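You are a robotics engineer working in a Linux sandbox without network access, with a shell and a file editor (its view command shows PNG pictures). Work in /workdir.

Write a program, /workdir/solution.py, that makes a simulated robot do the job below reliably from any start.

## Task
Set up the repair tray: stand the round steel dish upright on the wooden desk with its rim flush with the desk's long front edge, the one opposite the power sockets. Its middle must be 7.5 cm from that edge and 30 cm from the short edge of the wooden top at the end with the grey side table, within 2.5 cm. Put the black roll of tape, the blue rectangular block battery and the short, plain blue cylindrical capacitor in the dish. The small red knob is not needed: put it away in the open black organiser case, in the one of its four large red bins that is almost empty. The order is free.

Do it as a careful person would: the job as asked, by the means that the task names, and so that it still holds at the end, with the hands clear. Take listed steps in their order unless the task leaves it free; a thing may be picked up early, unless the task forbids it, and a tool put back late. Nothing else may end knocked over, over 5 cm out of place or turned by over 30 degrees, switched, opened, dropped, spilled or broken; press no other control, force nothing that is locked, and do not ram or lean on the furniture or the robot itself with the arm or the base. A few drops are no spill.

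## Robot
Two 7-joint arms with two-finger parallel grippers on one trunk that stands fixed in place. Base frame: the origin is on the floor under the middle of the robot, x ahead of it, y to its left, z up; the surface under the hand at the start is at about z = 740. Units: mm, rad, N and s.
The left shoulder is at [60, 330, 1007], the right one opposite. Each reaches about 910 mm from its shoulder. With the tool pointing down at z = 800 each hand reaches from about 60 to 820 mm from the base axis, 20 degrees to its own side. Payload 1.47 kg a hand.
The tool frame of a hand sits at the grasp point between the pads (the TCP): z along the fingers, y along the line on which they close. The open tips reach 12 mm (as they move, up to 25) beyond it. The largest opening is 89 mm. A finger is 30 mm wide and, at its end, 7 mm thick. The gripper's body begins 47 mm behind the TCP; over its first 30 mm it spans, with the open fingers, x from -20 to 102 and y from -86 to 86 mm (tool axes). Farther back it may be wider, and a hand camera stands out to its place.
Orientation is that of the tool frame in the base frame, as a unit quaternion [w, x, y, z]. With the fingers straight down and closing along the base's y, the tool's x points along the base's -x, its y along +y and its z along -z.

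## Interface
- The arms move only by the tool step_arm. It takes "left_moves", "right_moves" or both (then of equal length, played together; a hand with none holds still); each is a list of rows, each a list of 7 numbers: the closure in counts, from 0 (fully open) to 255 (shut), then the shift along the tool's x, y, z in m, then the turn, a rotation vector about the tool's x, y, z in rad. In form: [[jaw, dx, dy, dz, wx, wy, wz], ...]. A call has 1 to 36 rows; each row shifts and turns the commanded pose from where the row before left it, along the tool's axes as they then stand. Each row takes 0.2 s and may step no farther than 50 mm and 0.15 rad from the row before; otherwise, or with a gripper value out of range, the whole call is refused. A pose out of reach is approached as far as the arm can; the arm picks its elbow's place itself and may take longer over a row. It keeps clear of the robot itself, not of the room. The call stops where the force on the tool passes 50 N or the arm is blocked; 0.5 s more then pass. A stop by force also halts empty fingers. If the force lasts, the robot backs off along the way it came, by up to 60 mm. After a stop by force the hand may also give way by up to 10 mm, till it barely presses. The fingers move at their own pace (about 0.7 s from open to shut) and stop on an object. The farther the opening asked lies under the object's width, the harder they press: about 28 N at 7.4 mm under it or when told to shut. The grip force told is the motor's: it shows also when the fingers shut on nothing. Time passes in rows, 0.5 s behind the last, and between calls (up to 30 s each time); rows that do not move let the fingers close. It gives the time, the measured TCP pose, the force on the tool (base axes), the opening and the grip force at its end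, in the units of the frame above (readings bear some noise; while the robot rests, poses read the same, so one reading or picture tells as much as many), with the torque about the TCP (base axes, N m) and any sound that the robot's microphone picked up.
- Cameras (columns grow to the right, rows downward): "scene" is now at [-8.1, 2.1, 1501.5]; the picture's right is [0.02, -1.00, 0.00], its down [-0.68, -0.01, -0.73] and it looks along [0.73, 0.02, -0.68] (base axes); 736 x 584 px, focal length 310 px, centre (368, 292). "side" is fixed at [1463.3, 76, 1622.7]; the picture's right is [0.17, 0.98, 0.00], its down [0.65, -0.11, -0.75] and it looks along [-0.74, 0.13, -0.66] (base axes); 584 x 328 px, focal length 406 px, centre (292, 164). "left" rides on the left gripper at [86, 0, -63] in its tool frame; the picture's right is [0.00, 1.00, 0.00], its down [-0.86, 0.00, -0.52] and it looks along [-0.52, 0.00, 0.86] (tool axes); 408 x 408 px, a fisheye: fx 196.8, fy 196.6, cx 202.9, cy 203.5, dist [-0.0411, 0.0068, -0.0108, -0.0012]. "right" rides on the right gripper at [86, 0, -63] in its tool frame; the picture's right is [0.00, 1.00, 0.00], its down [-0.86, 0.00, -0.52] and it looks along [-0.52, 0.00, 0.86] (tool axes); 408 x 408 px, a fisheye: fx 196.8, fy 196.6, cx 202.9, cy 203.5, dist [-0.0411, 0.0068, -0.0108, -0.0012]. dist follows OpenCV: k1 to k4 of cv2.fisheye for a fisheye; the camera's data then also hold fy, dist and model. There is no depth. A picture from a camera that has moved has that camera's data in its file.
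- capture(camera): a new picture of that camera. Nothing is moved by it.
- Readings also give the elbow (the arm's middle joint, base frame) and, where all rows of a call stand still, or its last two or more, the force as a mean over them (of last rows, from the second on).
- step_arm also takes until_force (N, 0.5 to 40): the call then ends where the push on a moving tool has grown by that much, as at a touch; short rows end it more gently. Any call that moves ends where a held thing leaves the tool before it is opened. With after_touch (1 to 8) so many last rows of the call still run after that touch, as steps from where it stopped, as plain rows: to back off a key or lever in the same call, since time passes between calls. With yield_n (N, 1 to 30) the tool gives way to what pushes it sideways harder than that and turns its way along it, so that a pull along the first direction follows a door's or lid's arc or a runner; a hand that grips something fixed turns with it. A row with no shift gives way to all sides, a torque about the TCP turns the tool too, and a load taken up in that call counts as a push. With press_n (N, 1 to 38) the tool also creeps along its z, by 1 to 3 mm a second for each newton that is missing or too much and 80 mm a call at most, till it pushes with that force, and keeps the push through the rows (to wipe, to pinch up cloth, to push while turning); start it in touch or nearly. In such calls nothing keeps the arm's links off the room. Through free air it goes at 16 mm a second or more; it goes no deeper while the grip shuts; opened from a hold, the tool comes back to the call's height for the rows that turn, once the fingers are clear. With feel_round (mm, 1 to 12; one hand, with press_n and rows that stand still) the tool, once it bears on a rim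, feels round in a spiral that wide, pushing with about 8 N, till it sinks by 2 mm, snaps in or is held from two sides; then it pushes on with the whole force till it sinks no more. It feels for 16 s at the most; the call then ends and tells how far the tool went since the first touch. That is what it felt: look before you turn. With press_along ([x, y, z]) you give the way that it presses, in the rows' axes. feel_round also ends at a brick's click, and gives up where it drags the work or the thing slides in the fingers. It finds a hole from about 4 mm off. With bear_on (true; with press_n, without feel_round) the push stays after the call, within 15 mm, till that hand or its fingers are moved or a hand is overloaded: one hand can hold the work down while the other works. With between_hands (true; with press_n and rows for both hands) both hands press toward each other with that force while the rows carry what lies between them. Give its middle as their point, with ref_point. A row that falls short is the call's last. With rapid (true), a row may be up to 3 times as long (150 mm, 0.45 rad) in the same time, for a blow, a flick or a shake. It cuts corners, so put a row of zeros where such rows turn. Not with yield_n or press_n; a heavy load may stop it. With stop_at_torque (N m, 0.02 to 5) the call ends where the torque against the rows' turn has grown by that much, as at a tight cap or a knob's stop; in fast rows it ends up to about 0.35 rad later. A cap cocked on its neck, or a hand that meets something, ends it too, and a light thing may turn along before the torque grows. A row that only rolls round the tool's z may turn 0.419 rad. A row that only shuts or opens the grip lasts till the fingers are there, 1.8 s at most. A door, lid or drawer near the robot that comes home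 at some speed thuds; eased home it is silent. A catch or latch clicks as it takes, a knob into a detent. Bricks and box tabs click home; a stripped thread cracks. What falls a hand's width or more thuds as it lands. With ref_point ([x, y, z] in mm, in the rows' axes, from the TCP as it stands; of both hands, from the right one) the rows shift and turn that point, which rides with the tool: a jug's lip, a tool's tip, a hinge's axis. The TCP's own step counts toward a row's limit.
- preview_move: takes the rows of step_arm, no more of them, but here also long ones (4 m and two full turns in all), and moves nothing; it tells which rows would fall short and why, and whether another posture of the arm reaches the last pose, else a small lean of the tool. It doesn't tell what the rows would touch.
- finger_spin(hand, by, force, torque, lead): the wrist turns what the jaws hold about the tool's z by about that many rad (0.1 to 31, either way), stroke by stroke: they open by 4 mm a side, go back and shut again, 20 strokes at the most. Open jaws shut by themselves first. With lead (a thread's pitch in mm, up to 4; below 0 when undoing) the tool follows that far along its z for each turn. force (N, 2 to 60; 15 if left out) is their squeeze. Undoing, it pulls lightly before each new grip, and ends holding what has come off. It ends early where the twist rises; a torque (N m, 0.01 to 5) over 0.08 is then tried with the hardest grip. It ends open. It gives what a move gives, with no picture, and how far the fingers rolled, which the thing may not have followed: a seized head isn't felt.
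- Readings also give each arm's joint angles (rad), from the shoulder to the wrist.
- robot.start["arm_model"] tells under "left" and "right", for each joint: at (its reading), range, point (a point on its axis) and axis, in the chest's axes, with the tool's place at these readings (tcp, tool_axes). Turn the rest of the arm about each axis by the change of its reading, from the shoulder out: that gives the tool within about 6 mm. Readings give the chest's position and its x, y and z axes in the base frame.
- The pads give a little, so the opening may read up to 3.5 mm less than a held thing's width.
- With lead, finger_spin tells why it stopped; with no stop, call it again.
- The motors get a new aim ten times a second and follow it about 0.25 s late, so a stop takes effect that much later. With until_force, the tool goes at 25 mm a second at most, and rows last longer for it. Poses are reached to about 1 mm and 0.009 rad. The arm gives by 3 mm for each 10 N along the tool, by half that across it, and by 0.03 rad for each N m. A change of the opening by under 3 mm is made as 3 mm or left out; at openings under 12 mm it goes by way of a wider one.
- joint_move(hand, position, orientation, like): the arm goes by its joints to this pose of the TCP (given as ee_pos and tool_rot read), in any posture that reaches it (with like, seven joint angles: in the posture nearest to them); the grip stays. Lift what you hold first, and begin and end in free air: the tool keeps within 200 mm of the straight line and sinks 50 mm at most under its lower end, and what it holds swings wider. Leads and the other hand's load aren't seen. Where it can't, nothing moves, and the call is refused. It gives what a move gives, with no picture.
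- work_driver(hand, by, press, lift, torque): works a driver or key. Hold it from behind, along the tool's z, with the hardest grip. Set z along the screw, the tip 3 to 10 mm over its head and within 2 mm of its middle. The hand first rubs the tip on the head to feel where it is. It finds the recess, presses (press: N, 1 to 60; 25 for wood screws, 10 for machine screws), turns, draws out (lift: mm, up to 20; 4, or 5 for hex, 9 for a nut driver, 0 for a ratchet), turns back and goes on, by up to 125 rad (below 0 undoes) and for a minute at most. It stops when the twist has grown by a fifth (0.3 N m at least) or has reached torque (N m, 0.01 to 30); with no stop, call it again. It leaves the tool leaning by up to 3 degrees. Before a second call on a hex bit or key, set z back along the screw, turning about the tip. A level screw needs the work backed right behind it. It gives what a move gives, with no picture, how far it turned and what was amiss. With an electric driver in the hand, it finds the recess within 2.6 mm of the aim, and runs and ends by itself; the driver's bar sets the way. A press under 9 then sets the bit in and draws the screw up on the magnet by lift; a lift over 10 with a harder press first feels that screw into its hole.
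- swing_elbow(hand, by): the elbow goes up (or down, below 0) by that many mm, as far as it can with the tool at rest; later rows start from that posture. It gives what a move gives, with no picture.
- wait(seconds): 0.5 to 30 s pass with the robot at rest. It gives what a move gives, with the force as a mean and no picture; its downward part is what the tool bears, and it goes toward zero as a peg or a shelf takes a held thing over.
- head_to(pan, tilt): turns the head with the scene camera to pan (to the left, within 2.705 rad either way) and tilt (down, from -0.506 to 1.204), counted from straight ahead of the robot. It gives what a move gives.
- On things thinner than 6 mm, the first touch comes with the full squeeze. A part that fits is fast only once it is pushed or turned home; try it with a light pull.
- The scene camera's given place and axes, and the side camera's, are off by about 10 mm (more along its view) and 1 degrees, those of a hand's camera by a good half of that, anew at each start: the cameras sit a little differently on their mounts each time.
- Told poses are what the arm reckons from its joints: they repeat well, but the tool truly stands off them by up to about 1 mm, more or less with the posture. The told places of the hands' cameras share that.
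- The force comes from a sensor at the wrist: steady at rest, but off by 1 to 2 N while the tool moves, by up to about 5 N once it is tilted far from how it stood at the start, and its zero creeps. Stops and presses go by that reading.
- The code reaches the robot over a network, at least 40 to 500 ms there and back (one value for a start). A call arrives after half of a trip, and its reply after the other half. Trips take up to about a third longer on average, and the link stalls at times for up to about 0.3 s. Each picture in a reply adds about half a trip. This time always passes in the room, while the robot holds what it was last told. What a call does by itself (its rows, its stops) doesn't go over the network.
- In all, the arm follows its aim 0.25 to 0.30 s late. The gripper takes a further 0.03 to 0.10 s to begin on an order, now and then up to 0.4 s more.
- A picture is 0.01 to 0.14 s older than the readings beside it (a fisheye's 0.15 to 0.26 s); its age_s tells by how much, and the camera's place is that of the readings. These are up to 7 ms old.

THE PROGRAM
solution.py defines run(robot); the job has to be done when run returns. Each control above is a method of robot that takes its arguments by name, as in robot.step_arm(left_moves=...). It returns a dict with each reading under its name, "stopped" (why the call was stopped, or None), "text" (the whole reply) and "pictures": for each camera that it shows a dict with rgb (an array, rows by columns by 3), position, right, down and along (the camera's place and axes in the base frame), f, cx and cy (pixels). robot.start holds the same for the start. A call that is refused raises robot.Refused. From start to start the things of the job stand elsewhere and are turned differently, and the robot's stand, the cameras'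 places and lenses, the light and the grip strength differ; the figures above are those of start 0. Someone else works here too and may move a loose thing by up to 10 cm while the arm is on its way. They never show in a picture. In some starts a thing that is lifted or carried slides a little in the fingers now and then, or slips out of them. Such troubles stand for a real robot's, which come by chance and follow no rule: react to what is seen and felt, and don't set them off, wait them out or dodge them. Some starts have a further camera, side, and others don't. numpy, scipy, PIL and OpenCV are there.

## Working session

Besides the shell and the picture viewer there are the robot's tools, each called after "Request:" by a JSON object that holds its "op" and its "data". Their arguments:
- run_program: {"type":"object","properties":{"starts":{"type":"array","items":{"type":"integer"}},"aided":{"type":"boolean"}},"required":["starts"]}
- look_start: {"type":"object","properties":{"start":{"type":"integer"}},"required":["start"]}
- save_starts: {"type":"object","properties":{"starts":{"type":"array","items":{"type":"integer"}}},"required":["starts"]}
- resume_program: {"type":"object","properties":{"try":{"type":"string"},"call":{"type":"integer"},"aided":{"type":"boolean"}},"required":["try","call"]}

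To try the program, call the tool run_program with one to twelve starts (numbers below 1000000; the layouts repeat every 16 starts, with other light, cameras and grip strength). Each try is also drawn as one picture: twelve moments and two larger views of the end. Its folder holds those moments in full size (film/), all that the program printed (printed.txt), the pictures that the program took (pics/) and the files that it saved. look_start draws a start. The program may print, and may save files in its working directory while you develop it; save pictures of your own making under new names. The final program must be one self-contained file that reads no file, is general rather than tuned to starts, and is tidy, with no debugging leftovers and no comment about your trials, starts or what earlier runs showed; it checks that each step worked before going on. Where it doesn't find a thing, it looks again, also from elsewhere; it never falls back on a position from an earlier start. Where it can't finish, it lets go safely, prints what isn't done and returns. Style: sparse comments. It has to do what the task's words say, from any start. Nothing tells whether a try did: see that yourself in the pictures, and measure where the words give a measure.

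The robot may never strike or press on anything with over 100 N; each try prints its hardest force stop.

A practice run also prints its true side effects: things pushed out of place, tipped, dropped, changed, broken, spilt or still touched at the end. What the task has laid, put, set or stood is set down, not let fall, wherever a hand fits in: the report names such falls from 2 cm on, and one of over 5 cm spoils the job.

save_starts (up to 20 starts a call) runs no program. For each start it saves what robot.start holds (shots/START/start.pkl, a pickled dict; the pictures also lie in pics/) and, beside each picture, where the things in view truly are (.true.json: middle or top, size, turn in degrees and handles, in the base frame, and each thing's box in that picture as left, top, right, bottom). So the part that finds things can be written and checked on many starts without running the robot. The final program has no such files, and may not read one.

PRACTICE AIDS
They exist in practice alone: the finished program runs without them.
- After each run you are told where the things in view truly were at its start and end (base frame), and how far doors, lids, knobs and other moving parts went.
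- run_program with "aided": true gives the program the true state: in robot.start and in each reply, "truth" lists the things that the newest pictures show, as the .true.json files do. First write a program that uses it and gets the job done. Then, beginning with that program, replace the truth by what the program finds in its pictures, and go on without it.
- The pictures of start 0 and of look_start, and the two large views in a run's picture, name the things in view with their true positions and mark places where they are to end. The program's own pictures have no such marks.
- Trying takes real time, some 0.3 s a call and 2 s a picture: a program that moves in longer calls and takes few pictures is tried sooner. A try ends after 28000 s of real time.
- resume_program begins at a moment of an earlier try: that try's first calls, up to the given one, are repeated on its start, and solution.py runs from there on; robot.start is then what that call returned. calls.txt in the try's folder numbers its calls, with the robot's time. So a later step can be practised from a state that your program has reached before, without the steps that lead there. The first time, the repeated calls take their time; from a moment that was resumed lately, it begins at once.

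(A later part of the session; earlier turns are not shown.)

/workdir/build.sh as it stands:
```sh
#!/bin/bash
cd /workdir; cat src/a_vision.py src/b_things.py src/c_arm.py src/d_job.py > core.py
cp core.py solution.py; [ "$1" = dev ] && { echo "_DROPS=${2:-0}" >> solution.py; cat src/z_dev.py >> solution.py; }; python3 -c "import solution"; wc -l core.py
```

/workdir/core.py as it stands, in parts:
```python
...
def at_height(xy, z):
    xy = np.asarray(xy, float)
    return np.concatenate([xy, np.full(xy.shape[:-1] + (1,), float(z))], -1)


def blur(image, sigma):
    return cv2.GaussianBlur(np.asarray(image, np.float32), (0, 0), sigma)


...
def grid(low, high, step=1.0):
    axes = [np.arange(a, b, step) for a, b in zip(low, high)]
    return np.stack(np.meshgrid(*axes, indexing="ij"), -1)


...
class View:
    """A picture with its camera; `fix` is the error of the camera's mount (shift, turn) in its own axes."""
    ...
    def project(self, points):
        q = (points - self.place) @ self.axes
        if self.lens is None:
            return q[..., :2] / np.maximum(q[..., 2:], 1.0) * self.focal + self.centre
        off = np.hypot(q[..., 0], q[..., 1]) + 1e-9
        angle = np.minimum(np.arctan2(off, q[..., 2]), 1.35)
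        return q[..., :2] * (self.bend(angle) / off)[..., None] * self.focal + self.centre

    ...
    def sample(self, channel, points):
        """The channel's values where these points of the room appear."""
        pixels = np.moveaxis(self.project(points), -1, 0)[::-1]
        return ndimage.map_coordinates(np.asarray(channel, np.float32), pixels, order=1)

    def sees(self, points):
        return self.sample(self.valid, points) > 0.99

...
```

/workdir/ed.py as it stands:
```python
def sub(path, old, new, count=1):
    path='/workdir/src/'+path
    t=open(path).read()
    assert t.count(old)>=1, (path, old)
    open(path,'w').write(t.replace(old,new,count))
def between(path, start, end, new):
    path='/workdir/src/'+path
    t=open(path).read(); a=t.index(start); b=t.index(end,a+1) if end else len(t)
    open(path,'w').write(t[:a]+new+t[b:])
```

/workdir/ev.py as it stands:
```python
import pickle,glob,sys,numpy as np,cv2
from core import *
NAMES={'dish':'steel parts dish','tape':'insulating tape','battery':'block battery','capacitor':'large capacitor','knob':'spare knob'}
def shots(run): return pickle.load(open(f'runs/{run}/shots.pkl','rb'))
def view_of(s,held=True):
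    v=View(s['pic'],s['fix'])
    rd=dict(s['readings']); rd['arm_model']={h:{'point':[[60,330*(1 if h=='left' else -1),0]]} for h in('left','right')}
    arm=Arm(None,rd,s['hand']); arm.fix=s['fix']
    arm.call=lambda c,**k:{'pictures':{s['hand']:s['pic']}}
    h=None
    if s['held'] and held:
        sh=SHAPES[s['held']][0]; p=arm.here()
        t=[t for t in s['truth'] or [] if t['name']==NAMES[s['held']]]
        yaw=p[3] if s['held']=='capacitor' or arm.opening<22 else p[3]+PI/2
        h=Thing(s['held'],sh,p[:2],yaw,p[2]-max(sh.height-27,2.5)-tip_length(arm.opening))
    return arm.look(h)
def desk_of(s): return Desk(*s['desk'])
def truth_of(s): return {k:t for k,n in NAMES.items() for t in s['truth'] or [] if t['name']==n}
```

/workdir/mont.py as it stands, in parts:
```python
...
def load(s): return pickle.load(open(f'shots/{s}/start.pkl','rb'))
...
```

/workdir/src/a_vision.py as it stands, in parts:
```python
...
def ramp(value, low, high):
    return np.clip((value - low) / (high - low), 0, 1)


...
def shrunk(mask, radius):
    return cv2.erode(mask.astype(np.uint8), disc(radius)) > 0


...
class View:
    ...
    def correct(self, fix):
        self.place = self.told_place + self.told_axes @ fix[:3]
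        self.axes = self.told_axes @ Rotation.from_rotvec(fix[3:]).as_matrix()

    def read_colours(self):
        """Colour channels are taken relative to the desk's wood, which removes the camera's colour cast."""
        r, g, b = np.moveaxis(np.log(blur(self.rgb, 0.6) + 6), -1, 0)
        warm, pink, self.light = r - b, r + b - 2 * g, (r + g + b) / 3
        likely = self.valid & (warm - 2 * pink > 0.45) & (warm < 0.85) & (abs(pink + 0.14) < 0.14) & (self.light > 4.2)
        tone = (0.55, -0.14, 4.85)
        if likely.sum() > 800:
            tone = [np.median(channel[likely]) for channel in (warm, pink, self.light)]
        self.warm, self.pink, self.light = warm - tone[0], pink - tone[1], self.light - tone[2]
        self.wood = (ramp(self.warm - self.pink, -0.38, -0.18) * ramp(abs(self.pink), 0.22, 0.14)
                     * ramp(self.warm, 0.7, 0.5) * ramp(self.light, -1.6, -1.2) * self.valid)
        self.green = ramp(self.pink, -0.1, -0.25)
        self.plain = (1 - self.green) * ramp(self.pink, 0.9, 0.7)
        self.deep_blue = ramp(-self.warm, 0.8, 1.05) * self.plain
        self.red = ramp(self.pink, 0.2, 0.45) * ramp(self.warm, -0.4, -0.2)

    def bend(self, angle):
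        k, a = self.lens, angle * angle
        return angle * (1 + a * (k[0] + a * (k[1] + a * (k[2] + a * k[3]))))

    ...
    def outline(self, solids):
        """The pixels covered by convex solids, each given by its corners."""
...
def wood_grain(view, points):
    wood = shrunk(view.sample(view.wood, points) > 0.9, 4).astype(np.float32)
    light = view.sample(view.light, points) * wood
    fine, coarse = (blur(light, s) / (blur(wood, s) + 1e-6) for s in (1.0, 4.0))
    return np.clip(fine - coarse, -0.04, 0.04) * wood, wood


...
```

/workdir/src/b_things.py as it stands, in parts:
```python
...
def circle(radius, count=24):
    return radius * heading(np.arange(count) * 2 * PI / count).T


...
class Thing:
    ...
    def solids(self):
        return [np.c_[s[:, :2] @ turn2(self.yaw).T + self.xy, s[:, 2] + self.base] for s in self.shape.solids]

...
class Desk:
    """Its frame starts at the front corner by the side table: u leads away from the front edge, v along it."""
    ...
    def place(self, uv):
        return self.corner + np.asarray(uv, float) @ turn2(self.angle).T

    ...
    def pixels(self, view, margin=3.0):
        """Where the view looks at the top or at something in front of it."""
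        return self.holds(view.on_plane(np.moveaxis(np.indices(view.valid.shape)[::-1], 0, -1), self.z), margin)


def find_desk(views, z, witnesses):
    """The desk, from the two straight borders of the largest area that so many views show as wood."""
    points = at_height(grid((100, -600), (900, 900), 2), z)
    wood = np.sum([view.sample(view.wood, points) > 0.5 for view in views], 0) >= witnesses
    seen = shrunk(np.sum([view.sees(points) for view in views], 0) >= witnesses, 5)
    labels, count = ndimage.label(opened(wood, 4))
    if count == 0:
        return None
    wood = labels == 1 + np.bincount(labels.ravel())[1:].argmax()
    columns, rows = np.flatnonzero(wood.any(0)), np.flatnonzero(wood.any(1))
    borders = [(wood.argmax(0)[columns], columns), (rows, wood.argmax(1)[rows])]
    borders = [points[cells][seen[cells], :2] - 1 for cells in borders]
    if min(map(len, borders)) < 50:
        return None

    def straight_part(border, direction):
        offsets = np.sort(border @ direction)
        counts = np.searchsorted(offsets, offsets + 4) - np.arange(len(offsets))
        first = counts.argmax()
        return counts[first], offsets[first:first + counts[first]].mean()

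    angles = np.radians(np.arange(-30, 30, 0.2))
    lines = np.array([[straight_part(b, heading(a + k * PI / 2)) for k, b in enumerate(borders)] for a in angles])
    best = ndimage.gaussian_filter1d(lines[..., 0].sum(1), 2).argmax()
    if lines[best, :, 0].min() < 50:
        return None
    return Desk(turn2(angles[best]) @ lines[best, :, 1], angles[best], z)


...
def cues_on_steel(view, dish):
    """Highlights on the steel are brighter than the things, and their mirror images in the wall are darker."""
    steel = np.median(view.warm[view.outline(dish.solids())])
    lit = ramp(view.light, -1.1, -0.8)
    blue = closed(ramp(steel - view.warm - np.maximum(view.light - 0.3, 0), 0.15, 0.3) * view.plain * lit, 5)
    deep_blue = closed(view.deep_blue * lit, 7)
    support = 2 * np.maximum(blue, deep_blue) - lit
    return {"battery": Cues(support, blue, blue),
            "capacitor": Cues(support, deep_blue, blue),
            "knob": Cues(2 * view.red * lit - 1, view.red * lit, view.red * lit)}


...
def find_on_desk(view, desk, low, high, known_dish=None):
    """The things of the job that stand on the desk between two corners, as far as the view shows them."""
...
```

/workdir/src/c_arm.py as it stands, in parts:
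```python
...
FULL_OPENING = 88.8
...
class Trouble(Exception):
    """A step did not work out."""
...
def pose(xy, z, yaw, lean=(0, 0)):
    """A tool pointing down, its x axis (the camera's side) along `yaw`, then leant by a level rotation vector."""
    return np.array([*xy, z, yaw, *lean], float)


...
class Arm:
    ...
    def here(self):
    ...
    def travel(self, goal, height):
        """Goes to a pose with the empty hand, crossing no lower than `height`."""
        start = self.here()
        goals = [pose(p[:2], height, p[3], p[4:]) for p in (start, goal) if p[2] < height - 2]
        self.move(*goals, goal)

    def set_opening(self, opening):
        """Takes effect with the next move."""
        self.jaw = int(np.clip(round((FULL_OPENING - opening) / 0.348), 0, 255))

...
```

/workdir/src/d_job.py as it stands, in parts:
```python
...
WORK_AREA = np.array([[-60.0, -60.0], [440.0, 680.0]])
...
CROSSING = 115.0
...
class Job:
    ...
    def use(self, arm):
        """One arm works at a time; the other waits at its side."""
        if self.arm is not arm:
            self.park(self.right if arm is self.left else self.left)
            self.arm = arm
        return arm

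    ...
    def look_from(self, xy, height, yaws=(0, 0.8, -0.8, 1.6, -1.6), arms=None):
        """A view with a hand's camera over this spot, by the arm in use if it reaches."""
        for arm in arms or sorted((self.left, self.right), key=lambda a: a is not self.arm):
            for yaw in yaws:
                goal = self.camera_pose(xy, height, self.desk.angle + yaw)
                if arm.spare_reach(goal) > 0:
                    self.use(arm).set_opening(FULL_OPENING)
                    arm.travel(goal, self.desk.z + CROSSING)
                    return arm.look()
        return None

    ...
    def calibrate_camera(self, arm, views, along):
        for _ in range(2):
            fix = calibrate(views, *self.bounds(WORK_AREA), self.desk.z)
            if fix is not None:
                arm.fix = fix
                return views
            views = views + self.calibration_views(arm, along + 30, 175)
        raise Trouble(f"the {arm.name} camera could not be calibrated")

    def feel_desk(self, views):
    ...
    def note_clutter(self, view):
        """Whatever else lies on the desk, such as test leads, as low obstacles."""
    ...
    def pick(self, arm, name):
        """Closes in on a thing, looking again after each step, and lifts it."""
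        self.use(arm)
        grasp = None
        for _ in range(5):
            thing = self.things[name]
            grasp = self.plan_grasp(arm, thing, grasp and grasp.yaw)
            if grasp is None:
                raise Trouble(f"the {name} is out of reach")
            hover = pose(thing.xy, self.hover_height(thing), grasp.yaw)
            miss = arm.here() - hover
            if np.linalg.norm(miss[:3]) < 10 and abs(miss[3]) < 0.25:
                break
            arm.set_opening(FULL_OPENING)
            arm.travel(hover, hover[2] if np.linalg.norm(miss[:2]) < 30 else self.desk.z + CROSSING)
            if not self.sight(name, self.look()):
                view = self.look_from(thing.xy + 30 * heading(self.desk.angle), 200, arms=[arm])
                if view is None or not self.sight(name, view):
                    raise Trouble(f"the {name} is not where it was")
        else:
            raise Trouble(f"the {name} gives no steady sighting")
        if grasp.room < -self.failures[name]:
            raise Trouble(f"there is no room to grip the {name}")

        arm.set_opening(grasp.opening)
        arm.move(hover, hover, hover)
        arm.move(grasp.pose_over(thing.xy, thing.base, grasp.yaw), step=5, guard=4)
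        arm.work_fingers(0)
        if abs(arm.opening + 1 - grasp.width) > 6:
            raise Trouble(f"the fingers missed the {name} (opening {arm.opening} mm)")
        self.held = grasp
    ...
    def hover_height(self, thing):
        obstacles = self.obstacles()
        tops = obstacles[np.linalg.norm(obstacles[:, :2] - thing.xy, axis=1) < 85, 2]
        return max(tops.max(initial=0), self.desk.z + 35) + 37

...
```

Request:
{"op": "save_starts", "data": {"starts": [24,32,33,34,35,36,37,38,39,40,41,42,43,44,45,46,47,56,72,88]}}

```text
shots/24: start.pkl, pics/000_scene.true.json, pics/000_right.true.json, pics/000_left.true.json, pics/000_side.true.json
shots/32: start.pkl, pics/000_scene.true.json, pics/000_right.true.json, pics/000_left.true.json, pics/000_side.true.json
shots/33: start.pkl, pics/000_scene.true.json, pics/000_right.true.json, pics/000_left.true.json, pics/000_side.true.json
shots/34: start.pkl, pics/000_scene.true.json, pics/000_right.true.json, pics/000_left.true.json, pics/000_side.true.json
shots/35: start.pkl, pics/000_scene.true.json, pics/000_right.true.json, pics/000_left.true.json, pics/000_side.true.json
shots/36: start.pkl, pics/000_scene.true.json, pics/000_right.true.json, pics/000_left.true.json, pics/000_side.true.json
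shots/37: start.pkl, pics/000_scene.true.json, pics/000_right.true.json, pics/000_left.true.json, pics/000_side.true.json
shots/38: start.pkl, pics/000_scene.true.json, pics/000_right.true.json, pics/000_left.true.json, pics/000_side.true.json
shots/39: start.pkl, pics/000_scene.true.json, pics/000_right.true.json, pics/000_left.true.json, pics/000_side.true.json
shots/40: start.pkl, pics/000_scene.true.json, pics/000_right.true.json, pics/000_left.true.json, pics/000_side.true.json
shots/41: start.pkl, pics/000_scene.true.json, pics/000_right.true.json, pics/000_left.true.json, pics/000_side.true.json
shots/42: start.pkl, pics/000_scene.true.json, pics/000_right.true.json, pics/000_left.true.json, pics/000_side.true.json
shots/43: start.pkl, pics/000_scene.true.json, pics/000_right.true.json, pics/000_left.true.json, pics/000_side.true.json
shots/44: start.pkl, pics/000_scene.true.json, pics/000_right.true.json, pics/000_left.true.json, pics/000_side.true.json
shots/45: start.pkl, pics/000_scene.true.json, pics/000_right.true.json, pics/000_left.true.json, pics/000_side.true.json
shots/46: start.pkl, pics/000_scene.true.json, pics/000_right.true.json, pics/000_left.true.json, pics/000_side.true.json
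shots/47: start.pkl, pics/000_scene.true.json, pics/000_right.true.json, pics/000_left.true.json, pics/000_side.true.json
shots/56: start.pkl, pics/000_scene.true.json, pics/000_right.true.json, pics/000_left.true.json, pics/000_side.true.json
shots/72: start.pkl, pics/000_scene.true.json, pics/000_right.true.json, pics/000_left.true.json, pics/000_side.true.json
shots/88: start.pkl, pics/000_scene.true.json, pics/000_right.true.json, pics/000_left.true.json, pics/000_side.true.json
```

```bash
cd /workdir; python3 - <<'E'
import pickle,numpy as np,cv2
rows=[]
for h in ('right','left'):
    ims=[]
    for n in (8,24,40,56,72,88):
        p=pickle.load(open(f'shots/{n}/start.pkl','rb'))['pictures'][h]
        im=cv2.resize(p['rgb'][...,::-1].copy(),(306,306)); cv2.putText(im,f'{n} {h}',(5,20),0,0.6,(0,255,255),2); ims.append(im)
    rows.append(np.hstack(ims))
cv2.imwrite('view/sheet.png',np.vstack(rows))
print({k:v for k,v in p.items() if k!='rgb'})
E
cat runs/011_start24/pics/000_right.json | head -c 900
```

```text
{'position': array([ 332.4,  199.5, 1110.2]), 'right': array([-5.e-04,  1.e+00, -7.e-04]), 'down': array([8.554e-01, 8.000e-04, 5.179e-01]), 'along': array([ 5.179e-01, -3.000e-04, -8.554e-01]), 'f': 196.8, 'cx': 202.9, 'cy': 203.5, 'fy': 196.6, 'dist': array([-0.0411,  0.0068, -0.0108, -0.0012]), 'model': 'fisheye', 'age_s': 0.23}
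{"position": [349.5, -153.9, 1103.3], "right": [0.0016, 1.0, 0.0013], "down": [0.8563, -0.0021, 0.5165], "along": [0.5165, 0.0003, -0.8563], "f": 196.8, "cx": 202.9, "cy": 203.5, "fy": 196.6, "dist": [-0.0411, 0.0068, -0.0108, -0.0012], "model": "fisheye", "age_s": 0.212}
```

View /workdir/view/sheet.png

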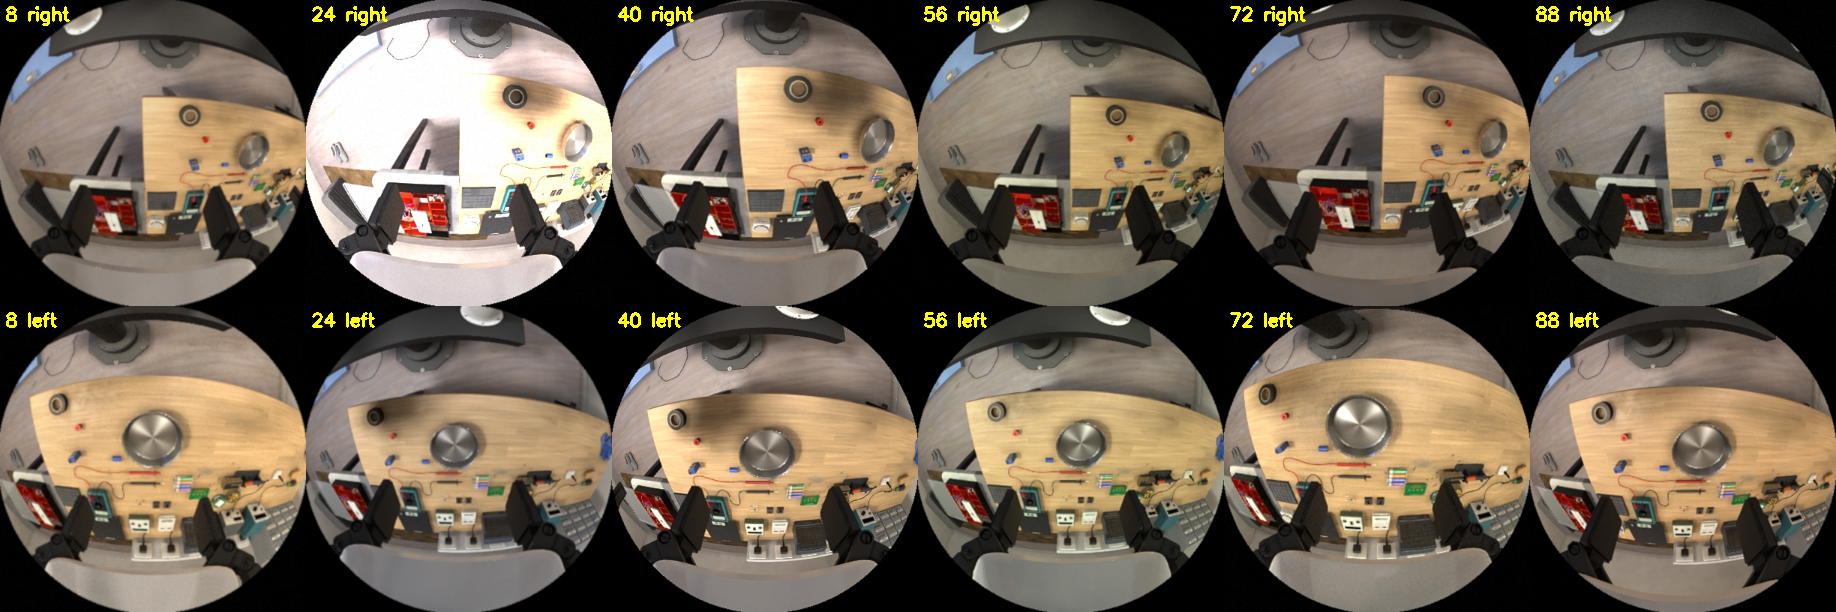

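Request:
{"op": "save_starts", "data": {"starts": [100,101,102,103,104,105,106,107,108,109,110,111,112,113,114,115,116,117,118,119]}}

```text
shots/100: start.pkl, pics/000_scene.true.json, pics/000_right.true.json, pics/000_left.true.json, pics/000_side.true.json
shots/101: start.pkl, pics/000_scene.true.json, pics/000_right.true.json, pics/000_left.true.json, pics/000_side.true.json
shots/102: start.pkl, pics/000_scene.true.json, pics/000_right.true.json, pics/000_left.true.json, pics/000_side.true.json
shots/103: start.pkl, pics/000_scene.true.json, pics/000_right.true.json, pics/000_left.true.json, pics/000_side.true.json
shots/104: start.pkl, pics/000_scene.true.json, pics/000_right.true.json, pics/000_left.true.json, pics/000_side.true.json
shots/105: start.pkl, pics/000_scene.true.json, pics/000_right.true.json, pics/000_left.true.json, pics/000_side.true.json
shots/106: start.pkl, pics/000_scene.true.json, pics/000_right.true.json, pics/000_left.true.json, pics/000_side.true.json
shots/107: start.pkl, pics/000_scene.true.json, pics/000_right.true.json, pics/000_left.true.json, pics/000_side.true.json
shots/108: start.pkl, pics/000_scene.true.json, pics/000_right.true.json, pics/000_left.true.json, pics/000_side.true.json
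shots/109: start.pkl, pics/000_scene.true.json, pics/000_right.true.json, pics/000_left.true.json, pics/000_side.true.json
shots/110: start.pkl, pics/000_scene.true.json, pics/000_right.true.json, pics/000_left.true.json, pics/000_side.true.json
shots/111: start.pkl, pics/000_scene.true.json, pics/000_right.true.json, pics/000_left.true.json, pics/000_side.true.json
shots/112: start.pkl, pics/000_scene.true.json, pics/000_right.true.json, pics/000_left.true.json, pics/000_side.true.json
shots/113: start.pkl, pics/000_scene.true.json, pics/000_right.true.json, pics/000_left.true.json, pics/000_side.true.json
shots/114: start.pkl, pics/000_scene.true.json, pics/000_right.true.json, pics/000_left.true.json, pics/000_side.true.json
shots/115: start.pkl, pics/000_scene.true.json, pics/000_right.true.json, pics/000_left.true.json, pics/000_side.true.json
shots/116: start.pkl, pics/000_scene.true.json, pics/000_right.true.json, pics/000_left.true.json, pics/000_side.true.json
shots/117: start.pkl, pics/000_scene.true.json, pics/000_right.true.json, pics/000_left.true.json, pics/000_side.true.json
shots/118: start.pkl, pics/000_scene.true.json, pics/000_right.true.json, pics/000_left.true.json, pics/000_side.true.json
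shots/119: start.pkl, pics/000_scene.true.json, pics/000_right.true.json, pics/000_left.true.json, pics/000_side.true.json
```

Request:
{"op": "save_starts", "data": {"starts": [120,121,122,123,124,125,126,127,128,129,130,131,132,133,134,135,136,137,138,139]}}

```text
shots/120: start.pkl, pics/000_scene.true.json, pics/000_right.true.json, pics/000_left.true.json, pics/000_side.true.json
shots/121: start.pkl, pics/000_scene.true.json, pics/000_right.true.json, pics/000_left.true.json, pics/000_side.true.json
shots/122: start.pkl, pics/000_scene.true.json, pics/000_right.true.json, pics/000_left.true.json, pics/000_side.true.json
shots/123: start.pkl, pics/000_scene.true.json, pics/000_right.true.json, pics/000_left.true.json, pics/000_side.true.json
shots/124: start.pkl, pics/000_scene.true.json, pics/000_right.true.json, pics/000_left.true.json, pics/000_side.true.json
shots/125: start.pkl, pics/000_scene.true.json, pics/000_right.true.json, pics/000_left.true.json, pics/000_side.true.json
shots/126: start.pkl, pics/000_scene.true.json, pics/000_right.true.json, pics/000_left.true.json, pics/000_side.true.json
shots/127: start.pkl, pics/000_scene.true.json, pics/000_right.true.json, pics/000_left.true.json, pics/000_side.true.json
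shots/128: start.pkl, pics/000_scene.true.json, pics/000_right.true.json, pics/000_left.true.json, pics/000_side.true.json
shots/129: start.pkl, pics/000_scene.true.json, pics/000_right.true.json, pics/000_left.true.json, pics/000_side.true.json
shots/130: start.pkl, pics/000_scene.true.json, pics/000_right.true.json, pics/000_left.true.json, pics/000_side.true.json
shots/131: start.pkl, pics/000_scene.true.json, pics/000_right.true.json, pics/000_left.true.json, pics/000_side.true.json
shots/132: start.pkl, pics/000_scene.true.json, pics/000_right.true.json, pics/000_left.true.json, pics/000_side.true.json
shots/133: start.pkl, pics/000_scene.true.json, pics/000_right.true.json, pics/000_left.true.json, pics/000_side.true.json
shots/134: start.pkl, pics/000_scene.true.json, pics/000_right.true.json, pics/000_left.true.json, pics/000_side.true.json
shots/135: start.pkl, pics/000_scene.true.json, pics/000_right.true.json, pics/000_left.true.json, pics/000_side.true.json
shots/136: start.pkl, pics/000_scene.true.json, pics/000_right.true.json, pics/000_left.true.json, pics/000_side.true.json
shots/137: start.pkl, pics/000_scene.true.json, pics/000_right.true.json, pics/000_left.true.json, pics/000_side.true.json
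shots/138: start.pkl, pics/000_scene.true.json, pics/000_right.true.json, pics/000_left.true.json, pics/000_side.true.json
shots/139: start.pkl, pics/000_scene.true.json, pics/000_right.true.json, pics/000_left.true.json, pics/000_side.true.json
```

Request:
{"op": "save_starts", "data": {"starts": [140,141,142,143,144,145,146,147,148,149,150,151,152,153,154,155,156,157,158,159]}}

```text
shots/140: start.pkl, pics/000_scene.true.json, pics/000_right.true.json, pics/000_left.true.json, pics/000_side.true.json
shots/141: start.pkl, pics/000_scene.true.json, pics/000_right.true.json, pics/000_left.true.json, pics/000_side.true.json
shots/142: start.pkl, pics/000_scene.true.json, pics/000_right.true.json, pics/000_left.true.json, pics/000_side.true.json
shots/143: start.pkl, pics/000_scene.true.json, pics/000_right.true.json, pics/000_left.true.json, pics/000_side.true.json
shots/144: start.pkl, pics/000_scene.true.json, pics/000_right.true.json, pics/000_left.true.json, pics/000_side.true.json
shots/145: start.pkl, pics/000_scene.true.json, pics/000_right.true.json, pics/000_left.true.json, pics/000_side.true.json
shots/146: start.pkl, pics/000_scene.true.json, pics/000_right.true.json, pics/000_left.true.json, pics/000_side.true.json
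shots/147: start.pkl, pics/000_scene.true.json, pics/000_right.true.json, pics/000_left.true.json, pics/000_side.true.json
shots/148: start.pkl, pics/000_scene.true.json, pics/000_right.true.json, pics/000_left.true.json, pics/000_side.true.json
shots/149: start.pkl, pics/000_scene.true.json, pics/000_right.true.json, pics/000_left.true.json, pics/000_side.true.json
shots/150: start.pkl, pics/000_scene.true.json, pics/000_right.true.json, pics/000_left.true.json, pics/000_side.true.json
shots/151: start.pkl, pics/000_scene.true.json, pics/000_right.true.json, pics/000_left.true.json, pics/000_side.true.json
shots/152: start.pkl, pics/000_scene.true.json, pics/000_right.true.json, pics/000_left.true.json, pics/000_side.true.json
shots/153: start.pkl, pics/000_scene.true.json, pics/000_right.true.json, pics/000_left.true.json, pics/000_side.true.json
shots/154: start.pkl, pics/000_scene.true.json, pics/000_right.true.json, pics/000_left.true.json, pics/000_side.true.json
shots/155: start.pkl, pics/000_scene.true.json, pics/000_right.true.json, pics/000_left.true.json, pics/000_side.true.json
shots/156: start.pkl, pics/000_scene.true.json, pics/000_right.true.json, pics/000_left.true.json, pics/000_side.true.json
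shots/157: start.pkl, pics/000_scene.true.json, pics/000_right.true.json, pics/000_left.true.json, pics/000_side.true.json
shots/158: start.pkl, pics/000_scene.true.json, pics/000_right.true.json, pics/000_left.true.json, pics/000_side.true.json
shots/159: start.pkl, pics/000_scene.true.json, pics/000_right.true.json, pics/000_left.true.json, pics/000_side.true.json
```

Request:
{"op": "save_starts", "data": {"starts": [160,161,162,163,164,165,166,167,168,169,170,171,172,173,174,175,176,177,178,179]}}

```text
shots/160: start.pkl, pics/000_scene.true.json, pics/000_right.true.json, pics/000_left.true.json, pics/000_side.true.json
shots/161: start.pkl, pics/000_scene.true.json, pics/000_right.true.json, pics/000_left.true.json, pics/000_side.true.json
shots/162: start.pkl, pics/000_scene.true.json, pics/000_right.true.json, pics/000_left.true.json, pics/000_side.true.json
shots/163: start.pkl, pics/000_scene.true.json, pics/000_right.true.json, pics/000_left.true.json, pics/000_side.true.json
shots/164: start.pkl, pics/000_scene.true.json, pics/000_right.true.json, pics/000_left.true.json, pics/000_side.true.json
shots/165: start.pkl, pics/000_scene.true.json, pics/000_right.true.json, pics/000_left.true.json, pics/000_side.true.json
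shots/166: start.pkl, pics/000_scene.true.json, pics/000_right.true.json, pics/000_left.true.json, pics/000_side.true.json
shots/167: start.pkl, pics/000_scene.true.json, pics/000_right.true.json, pics/000_left.true.json, pics/000_side.true.json
shots/168: start.pkl, pics/000_scene.true.json, pics/000_right.true.json, pics/000_left.true.json, pics/000_side.true.json
shots/169: start.pkl, pics/000_scene.true.json, pics/000_right.true.json, pics/000_left.true.json, pics/000_side.true.json
shots/170: start.pkl, pics/000_scene.true.json, pics/000_right.true.json, pics/000_left.true.json, pics/000_side.true.json
shots/171: start.pkl, pics/000_scene.true.json, pics/000_right.true.json, pics/000_left.true.json, pics/000_side.true.json
shots/172: start.pkl, pics/000_scene.true.json, pics/000_right.true.json, pics/000_left.true.json, pics/000_side.true.json
shots/173: start.pkl, pics/000_scene.true.json, pics/000_right.true.json, pics/000_left.true.json, pics/000_side.true.json
shots/174: start.pkl, pics/000_scene.true.json, pics/000_right.true.json, pics/000_left.true.json, pics/000_side.true.json
shots/175: start.pkl, pics/000_scene.true.json, pics/000_right.true.json, pics/000_left.true.json, pics/000_side.true.json
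shots/176: start.pkl, pics/000_scene.true.json, pics/000_right.true.json, pics/000_left.true.json, pics/000_side.true.json
shots/177: start.pkl, pics/000_scene.true.json, pics/000_right.true.json, pics/000_left.true.json, pics/000_side.true.json
shots/178: start.pkl, pics/000_scene.true.json, pics/000_right.true.json, pics/000_left.true.json, pics/000_side.true.json
shots/179: start.pkl, pics/000_scene.true.json, pics/000_right.true.json, pics/000_left.true.json, pics/000_side.true.json
```

Request:
{"op": "save_starts", "data": {"starts": [180,181,182,183,184,185,186,187,188,189,190,191,192,193,194,195,196,197,198,199]}}

```text
shots/180: start.pkl, pics/000_scene.true.json, pics/000_right.true.json, pics/000_left.true.json, pics/000_side.true.json
shots/181: start.pkl, pics/000_scene.true.json, pics/000_right.true.json, pics/000_left.true.json, pics/000_side.true.json
shots/182: start.pkl, pics/000_scene.true.json, pics/000_right.true.json, pics/000_left.true.json, pics/000_side.true.json
shots/183: start.pkl, pics/000_scene.true.json, pics/000_right.true.json, pics/000_left.true.json, pics/000_side.true.json
shots/184: start.pkl, pics/000_scene.true.json, pics/000_right.true.json, pics/000_left.true.json, pics/000_side.true.json
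shots/185: start.pkl, pics/000_scene.true.json, pics/000_right.true.json, pics/000_left.true.json, pics/000_side.true.json
shots/186: start.pkl, pics/000_scene.true.json, pics/000_right.true.json, pics/000_left.true.json, pics/000_side.true.json
shots/187: start.pkl, pics/000_scene.true.json, pics/000_right.true.json, pics/000_left.true.json, pics/000_side.true.json
shots/188: start.pkl, pics/000_scene.true.json, pics/000_right.true.json, pics/000_left.true.json, pics/000_side.true.json
shots/189: start.pkl, pics/000_scene.true.json, pics/000_right.true.json, pics/000_left.true.json, pics/000_side.true.json
shots/190: start.pkl, pics/000_scene.true.json, pics/000_right.true.json, pics/000_left.true.json, pics/000_side.true.json
shots/191: start.pkl, pics/000_scene.true.json, pics/000_right.true.json, pics/000_left.true.json, pics/000_side.true.json
shots/192: start.pkl, pics/000_scene.true.json, pics/000_right.true.json, pics/000_left.true.json, pics/000_side.true.json
shots/193: start.pkl, pics/000_scene.true.json, pics/000_right.true.json, pics/000_left.true.json, pics/000_side.true.json
shots/194: start.pkl, pics/000_scene.true.json, pics/000_right.true.json, pics/000_left.true.json, pics/000_side.true.json
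shots/195: start.pkl, pics/000_scene.true.json, pics/000_right.true.json, pics/000_left.true.json, pics/000_side.true.json
shots/196: start.pkl, pics/000_scene.true.json, pics/000_right.true.json, pics/000_left.true.json, pics/000_side.true.json
shots/197: start.pkl, pics/000_scene.true.json, pics/000_right.true.json, pics/000_left.true.json, pics/000_side.true.json
shots/198: start.pkl, pics/000_scene.true.json, pics/000_right.true.json, pics/000_left.true.json, pics/000_side.true.json
shots/199: start.pkl, pics/000_scene.true.json, pics/000_right.true.json, pics/000_left.true.json, pics/000_side.true.json
```

```bash
cd /workdir; ./build.sh >/dev/null; cat > t_expo.py <<'E'
from ev import *
import json,os
rows=[]
for n in sorted(map(int,os.listdir('shots'))):
    st=pickle.load(open(f'shots/{n}/start.pkl','rb'))
    top=[t for f in glob.glob(f'shots/{n}/pics/*.true.json') for t in (lambda j:j if isinstance(j,list) else j.get('things',j))(json.load(open(f))) if t['name']=='electronics desk'][0]
    c=top.get('top') or top.get('centre'); d=Desk(np.array(c[:2])-[250,670],0,740.)
    for h,p in st['pictures'].items():
        v=View(p); P=at_height(d.place(grid((20,20),(240,500),6)),740); ok=v.sees(P)
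        if ok.sum()<300: continue
        px=np.stack([v.sample(v.rgb[...,k],P)[ok] for k in range(3)],-1); m=np.median(px,0); l=np.log(m+6)
        g=v.rgb.astype(np.float32).mean(2); noise=np.median(abs(g-cv2.medianBlur(g,3))[v.valid]); 
        rows.append((n,h,*m,l[0]-l[2],l[0]+l[2]-2*l[1],(px[:,0]>250).mean(),np.median(g[v.valid]),np.mean(abs(g-blur(g,1))[v.valid])))
pickle.dump(rows,open('expo.pkl','wb'))
for h in('left','right','scene','side'):
    r=[x for x in rows if x[1]==h]; a=np.array([x[2:] for x in r]); print(h,len(r))
    for k,nm in enumerate('R G B warm pink clip med hf'.split()):
        o=np.argsort(a[:,k]); print('  ',nm,'low',[(r[i][0],round(float(a[i,k]),2)) for i in o[:3]],'mid %.2f'%np.median(a[:,k]),'high',[(r[i][0],round(float(a[i,k]),2)) for i in o[-4:]]) if nm not in 'GB' else 0
E
python3 t_expo.py
```

```text
left 136
   R low [(174, 115.36), (190, 121.64), (122, 130.62)] mid 162.59 high [(56, 215.81), (192, 219.74), (8, 221.8), (131, 243.69)]
   warm low [(5, 0.3), (156, 0.33), (177, 0.34)] mid 0.48 high [(142, 0.62), (7, 0.62), (3, 0.62), (183, 0.65)]
   pink low [(56, -0.19), (115, -0.18), (32, -0.18)] mid -0.11 high [(110, -0.04), (147, -0.04), (12, -0.03), (178, -0.03)]
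   clip low [(0, 0.0), (3, 0.0), (5, 0.0)] mid 0.00 high [(195, 0.16), (72, 0.17), (40, 0.23), (131, 0.4)]
   med low [(193, 93.33), (174, 94.67), (167, 101.33)] mid 125.33 high [(148, 155.0), (8, 156.67), (195, 157.0), (145, 157.67)]
   hf low [(160, 1.58), (199, 1.62), (111, 1.64)] mid 2.90 high [(148, 4.55), (119, 4.62), (130, 4.85), (195, 5.04)]
right 136
   R low [(46, 92.03), (142, 115.89), (126, 116.47)] mid 156.74 high [(163, 209.5), (192, 227.96), (128, 228.22), (24, 253.42)]
   warm low [(24, 0.19), (190, 0.34), (126, 0.36)] mid 0.51 high [(175, 0.62), (142, 0.63), (7, 0.65), (3, 0.67)]
   pink low [(56, -0.22), (32, -0.2), (113, -0.19)] mid -0.12 high [(121, -0.06), (140, -0.05), (147, -0.05), (126, -0.03)]
   clip low [(0, 0.0), (1, 0.0), (2, 0.0)] mid 0.00 high [(192, 0.14), (195, 0.14), (128, 0.16), (24, 0.66)]
   med low [(46, 64.67), (142, 80.33), (159, 91.67)] mid 118.50 high [(33, 146.67), (195, 152.33), (44, 162.67), (24, 240.33)]
   hf low [(159, 1.41), (121, 1.47), (191, 1.55)] mid 2.45 high [(114, 3.96), (24, 4.07), (45, 4.07), (13, 4.24)]
scene 136
   R low [(121, 94.04), (46, 106.67), (43, 111.69)] mid 145.83 high [(8, 205.4), (56, 208.62), (145, 212.47), (134, 233.14)]
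   warm low [(12, 0.29), (120, 0.35), (155, 0.4)] mid 0.56 high [(114, 0.67), (136, 0.67), (142, 0.69), (150, 0.74)]
   pink low [(56, -0.21), (115, -0.2), (32, -0.19)] mid -0.12 high [(190, -0.05), (36, -0.04), (126, -0.03), (147, -0.03)]
   clip low [(1, 0.0), (2, 0.0), (5, 0.0)] mid 0.00 high [(8, 0.03), (195, 0.06), (145, 0.07), (134, 0.29)]
   med low [(121, 78.0), (171, 87.67), (46, 89.67)] mid 111.50 high [(138, 141.33), (195, 143.33), (134, 147.67), (145, 148.67)]
   hf low [(121, 1.35), (198, 1.62), (101, 1.7)] mid 2.78 high [(106, 4.1), (47, 4.12), (14, 4.31), (44, 4.55)]
side 136
   R low [(174, 101.59), (162, 125.16), (189, 125.4)] mid 164.04 high [(102, 211.47), (56, 214.35), (145, 216.64), (192, 225.6)]
   warm low [(147, 0.31), (134, 0.35), (100, 0.38)] mid 0.51 high [(101, 0.65), (72, 0.65), (7, 0.65), (8, 0.68)]
   pink low [(8, -0.26), (32, -0.18), (112, -0.18)] mid -0.12 high [(45, -0.04), (110, -0.04), (147, -0.04), (109, -0.04)]
   clip low [(0, 0.0), (3, 0.0), (5, 0.0)] mid 0.00 high [(192, 0.11), (133, 0.14), (179, 0.16), (110, 0.17)]
   med low [(198, 91.0), (174, 98.0), (162, 100.0)] mid 123.83 high [(179, 149.67), (108, 151.67), (156, 157.33), (110, 158.67)]
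   hf low [(100, 2.68), (88, 2.87), (35, 2.91)] mid 4.53 high [(14, 6.66), (108, 6.8), (112, 6.89), (103, 6.94)]
```

```bash
cd /workdir; python3 - <<'E'
from ev import *
S={s['n']:s for s in shots('011_start24')}
for n in (80,34,73):
    s=S[n]; v=view_of(s); d=desk_of(s)
    m=d.pixels(v,10)&v.valid
    px=blur(v.rgb,0.6)[m]
    w=(px[:,0]>=px[:,1]-3)&(px[:,1]>=px[:,2]-3)&(px[:,0]-px[:,1]<60)
    print(n,[ (b,*np.median(px[w&(abs(px[:,2]-b)<4)],0)[:2].round().astype(int).tolist()) for b in range(60,260,15) if (w&(abs(px[:,2]-b)<4)).sum()>20])
st=pickle.load(open('shots/131/start.pkl','rb'))
ims=[]
for n,h in((131,'left'),(128,'right'),(46,'right'),(174,'left')):
    ims.append(pickle.load(open(f'shots/{n}/start.pkl','rb'))['pictures'][h]['rgb'][...,::-1])
cv2.imwrite('view/sheet.png',np.hstack(ims))
E
```

```text
80 [(60, 96, 78), (75, 108, 91), (90, 118, 100), (105, 122, 113), (120, 138, 128), (135, 156, 144), (150, 176, 163), (165, 192, 178), (180, 207, 192), (195, 238, 222), (210, 254, 253), (225, 254, 254), (240, 254, 254), (255, 254, 254)]
34 [(60, 99, 80), (75, 111, 91), (90, 102, 95), (105, 126, 113), (120, 178, 150), (135, 214, 172), (150, 230, 190), (165, 252, 211), (180, 254, 229), (195, 254, 249), (210, 254, 254), (225, 254, 254), (240, 254, 254), (255, 254, 254)]
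73 [(60, 62, 61), (75, 83, 79), (90, 128, 110), (105, 165, 136), (120, 190, 158), (135, 213, 178), (150, 233, 195), (165, 247, 209), (180, 254, 221), (195, 255, 233), (210, 216, 213), (225, 232, 229), (240, 246, 244), (255, 255, 255)]
```

View /workdir/view/sheet.png

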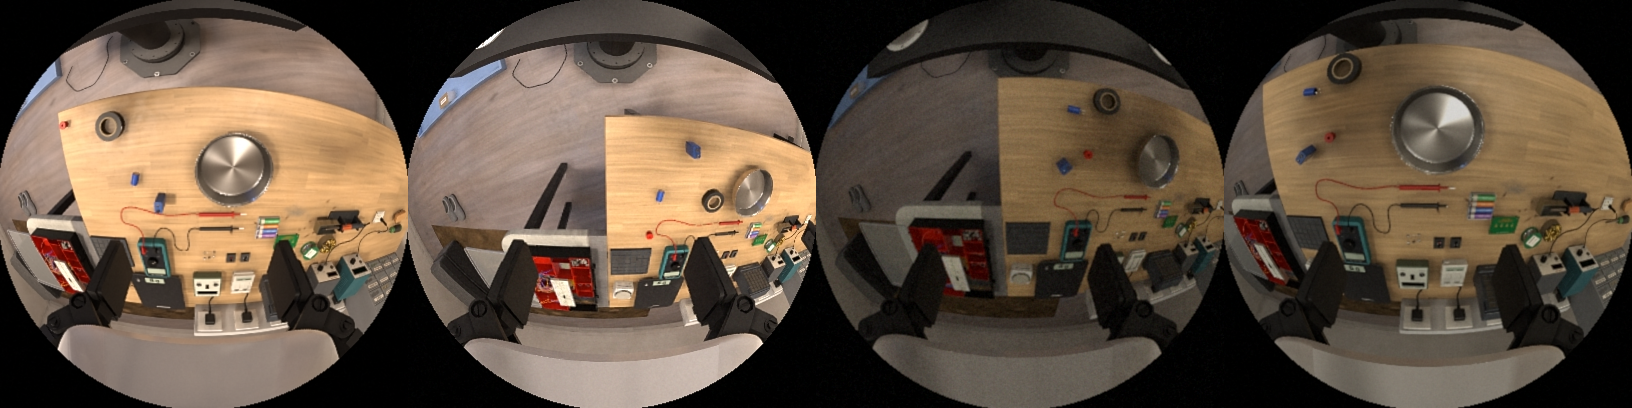

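```bash
cd /workdir; grep -v "s [lr] " runs/011_start21/log.txt | sed -n '/#9[0-9]/,/#14[0-9]/p' | head -42 | cut -c1-170; cat > t_clut.py <<'E'
from ev import *
ims=[]
for a in sys.argv[1:]:
    run,n=a.split(':'); n=int(n); T={}
    for s in shots(run):
        T.update(truth_of(s))
        if s['n']==n: break
    v=view_of(s); j=Job.__new__(Job); j.desk=d=desk_of(s)
    j.things=find_on_desk(v,d,d.place(WORK_AREA[0]),d.place(WORK_AREA[1]))
    j.note_clutter(v)
    im=cv2.resize(v.rgb[...,::-1].copy(),None,fx=2,fy=2,interpolation=cv2.INTER_CUBIC)
    for p in v.project(j.clutter-[0,0,10])*2+.5: cv2.circle(im,tuple(np.rint(p).astype(int)),1,(0,255,0),-1)
    ims.append(im[:560])
cv2.imwrite('view/sheet.png',np.hstack(ims))
E
python3 t_clut.py 011_start21:100 011_start24:87
```

```text
  #94 pic
  see_dish ('1,0', 'dish@375,201,740 q0.95 e0.4')
> survey []
  #101 pic
  find_on_desk dish@375,200,740 q0.95 e1.0 | capa@533,66,740 q0.96 e1.0/1deg
  #104 pic
  find_in_dish tape@367,220,754 q0.88 e2.2
  find_in_dish batt@372,162,754 q0.85 e2.4/2deg
> put_in_dish ['capacitor']
  #107 pic
  find_on_desk capa@532,64,740 q0.87 e1.5/0deg
! pick there is no room to grip the capacitor
! put_in_dish there is no room to grip the capacitor
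> let_go []
> survey []
  #111 pic
  find_on_desk dish@375,200,740 q0.94 e0.6 | capa@533,66,740 q0.97 e1.5/1deg
  #114 pic
  find_in_dish tape@367,220,754 q0.88 e2.2
  find_in_dish batt@371,156,754 q0.71 e7.2/-85deg
> put_in_dish ['capacitor']
  #117 pic
  find_on_desk capa@533,64,740 q0.90 e1.3/0deg
! pick there is no room to grip the capacitor
! put_in_dish there is no room to grip the capacitor
> let_go []
> survey []
  #121 pic
  find_on_desk dish@375,201,740 q0.95 e0.3 | capa@533,66,740 q0.96 e1.6/0deg
  #124 pic
  find_in_dish tape@367,220,754 q0.88 e2.2
  find_in_dish batt@371,156,754 q0.74 e7.3/-84deg
> put_in_dish ['capacitor']
  #127 pic
  find_on_desk capa@532,64,740 q0.91 e1.5/1deg
! pick there is no room to grip the capacitor
! put_in_dish there is no room to grip the capacitor
> let_go []
> survey []
  #131 pic
  find_on_desk dish@376,201,740 q0.94 e0.6 | capa@533,65,740 q0.96 e1.4/-1deg
  #134 pic
```

```bash
cd /workdir; python3 t_clut.py 011_start21:101 011_start24:87
```

```text
(no output)
```

View /workdir/view/sheet.png

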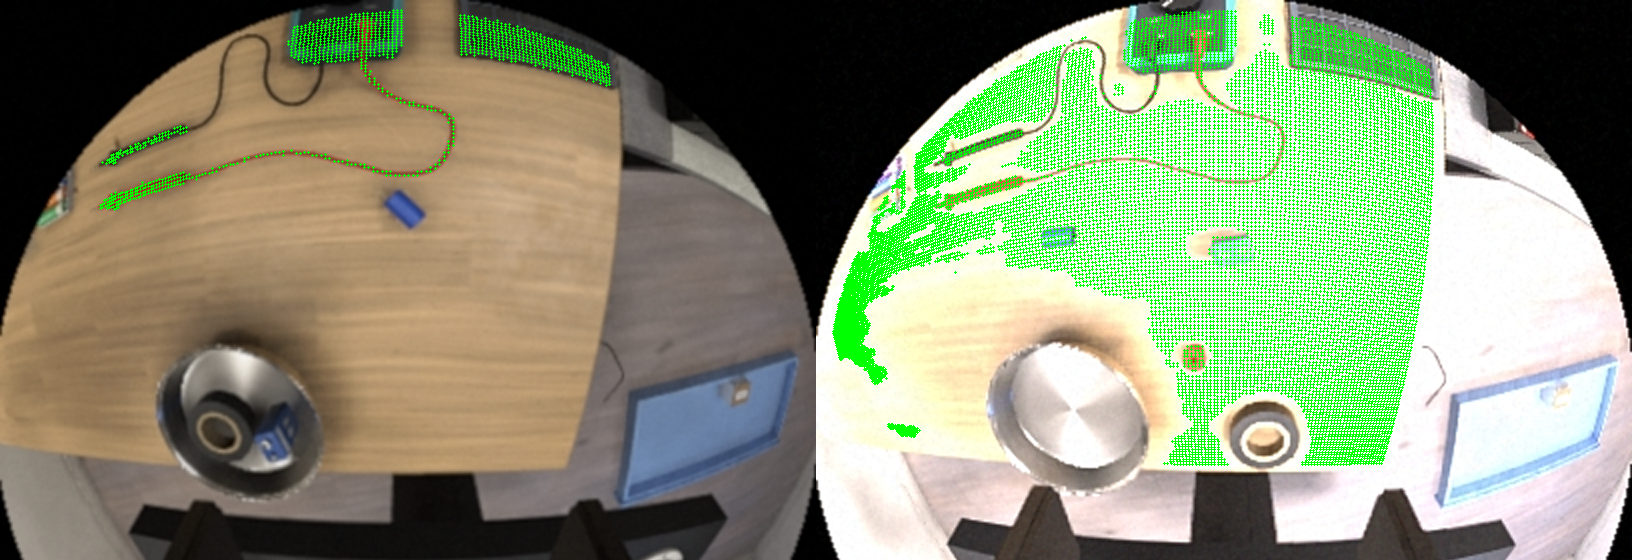

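```bash
cd /workdir; python3 - <<'E'
from ed import *
between('a_vision.py','''    def read_colours(self):
''','''        self.wood = (ramp''','''    def read_colours(self):
        """Colours are taken relative to the desk's wood, which removes the camera's cast and exposure."""
        rgb = np.moveaxis(blur(self.rgb, 0.6), -1, 0)
        (r, g, b), burnt = np.log(rgb + 6), ramp(rgb, 240, 252)
        self.white = burnt[2] > 0.5

        def wood_tone(channel, where, usual):
            warm, pink = r - b, r + b - 2 * g
            where = where & (warm - 2 * pink > 0.45) & (warm < 0.85) & (abs(pink + 0.14) < 0.14) & (r + g + b > 12)
            return np.median(channel[where]) if where.sum() > 800 else usual

        unburnt = self.valid & (burnt[0] == 0)
        wood_warm, wood_pink = wood_tone(r - b, unburnt, 0.52), wood_tone(r + b - 2 * g, unburnt, -0.12)
        # A burnt-out channel is given the value that it would have on wood.
        r = r + burnt[0] * np.maximum(b + wood_warm - r, 0)
        g = g + burnt[1] * np.maximum((r + b - wood_pink) / 2 - g, 0)
        self.warm, self.pink = r - b - wood_warm, r + b - 2 * g - wood_pink
        self.light = (r + g + b) / 3 - wood_tone((r + g + b) / 3, self.valid, 4.85)
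''')
sub('a_vision.py','''shrunk(view.sample(view.wood, points) > 0.9, 4)''','''shrunk(view.sample(view.wood * ~view.white, points) > 0.9, 4)''')
sub('b_things.py','''    wood = np.sum([view.sample(view.wood, points) > 0.5 for view in views], 0) >= witnesses
''','''    wood = np.sum([view.sample(view.wood * ~view.white, points) > 0.5 for view in views], 0) >= witnesses
''')
sub('b_things.py','''    steel = np.median(view.warm[view.outline(dish.solids())])
''','''    steel = np.median(view.warm[view.outline(dish.solids()) & (view.rgb[..., 0] < 240)])
''')
sub('d_job.py','''        raise Trouble(f"the {arm.name} camera could not be calibrated")
''','''        print(f"The {arm.name} camera is used as told: its views of the grain could not be matched.")
        for view in views:
            view.correct(arm.fix)
        return views
''')
sub('d_job.py','''        self.use(arm)
        grasp = None
        for _ in range(5):
''','''        self.use(arm)
        grasp, hover = None, np.full(6, np.inf)
        for _ in range(5):
''')
sub('d_job.py','''            hover = pose(thing.xy, self.hover_height(thing), grasp.yaw)
            miss = arm.here() - hover
            if np.linalg.norm(miss[:3]) < 10 and abs(miss[3]) < 0.25:
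                break
            arm.set_opening(FULL_OPENING)
            arm.travel(hover, hover[2] if np.linalg.norm(miss[:2]) < 30 else self.desk.z + CROSSING)
''','''            last, hover = hover, pose(thing.xy, self.hover_height(thing), grasp.yaw)
            if np.linalg.norm(hover[:3] - last[:3]) < 10 and abs(hover[3] - last[3]) < 0.25:
                break
            arm.set_opening(FULL_OPENING)
            arm.travel(hover, hover[2] if np.linalg.norm(hover[:2] - last[:2]) < 30 else self.desk.z + CROSSING)
''')
sub('d_job.py','''        if grasp.room < -self.failures[name]:
''','''        if grasp.room < -3 * self.failures[name]:
''')
E
./build.sh; export OMP_NUM_THREADS=1; python3 t_all.py 011 | cut -c1-2500
```

```text
1338 core.py
011_start20 {'n': 33, 'in': 7} #90 capa(standing) q0.77 e5 d131; #93 batt(flat) q0.97 e15 d103
011_start21 {'n': 43, 'in': 12} #85 batt(flat) q0.93 e14 d223; #124 IN batt(standing) q0.74 e7
011_start22 {'n': 34, 'in': 6} 
011_start23 {'n': 38, 'in': 7} #37 batt(on edge) q0.97 e12 d175; #129 IN batt(standing) q0.68 e7
011_start24 {'n': 311, 'in': 53} #31 LOW knob 0.63; #34 MISS knob; #37 MISS knob; #40 knob(skirt up) q0.64 e241 d181; #40 LOW knob 0.64; #83 MISS knob; #87 MISS knob; #90 LOW knob 0.63; #93 MISS tape; #93 LOW knob 0.65; #141 MISS knob; #144 MISS knob; #148 LOW knob 0.63; #151 knob(lying) q0.62 e332 d223; #151 MISS tape; #151 LOW knob 0.62; #151 IN battery missed; #157 MISS knob; #160 MISS knob; #163 MISS tape; #190 knob(lying) q0.63 e189 d277; #190 LOW knob 0.63; #193 MISS tape; #193 IN battery missed; #199 MISS knob; #202 LOW knob 0.62; #205 MISS tape; #228 LOW knob 0.66; #235 MISS tape; #235 IN battery missed; #238 IN FALSE knob q0.62; #241 MISS knob; #244 LOW knob 0.67; #247 MISS tape; #247 LOW knob 0.62; #370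 IN capacitor missed; #387 IN capacitor missed; #404 IN capacitor missed; #421 IN capacitor missed; #472 IN capacitor missed; #507 IN capacitor missed; #525 IN capacitor missed; #543 IN capacitor missed; #560 IN capacitor missed
011_start25 {'n': 34, 'in': 7} 
011_start26 {'n': 34, 'in': 7} 
011_start27 {'n': 41, 'in': 7} 
011_start28 {'n': 34, 'in': 7} #126 IN batt(standing) q0.90 e7
011_start29 {'n': 31, 'in': 7} 
011_start30 {'n': 33, 'in': 7} 
011_start31 {'n': 33, 'in': 6} 
```

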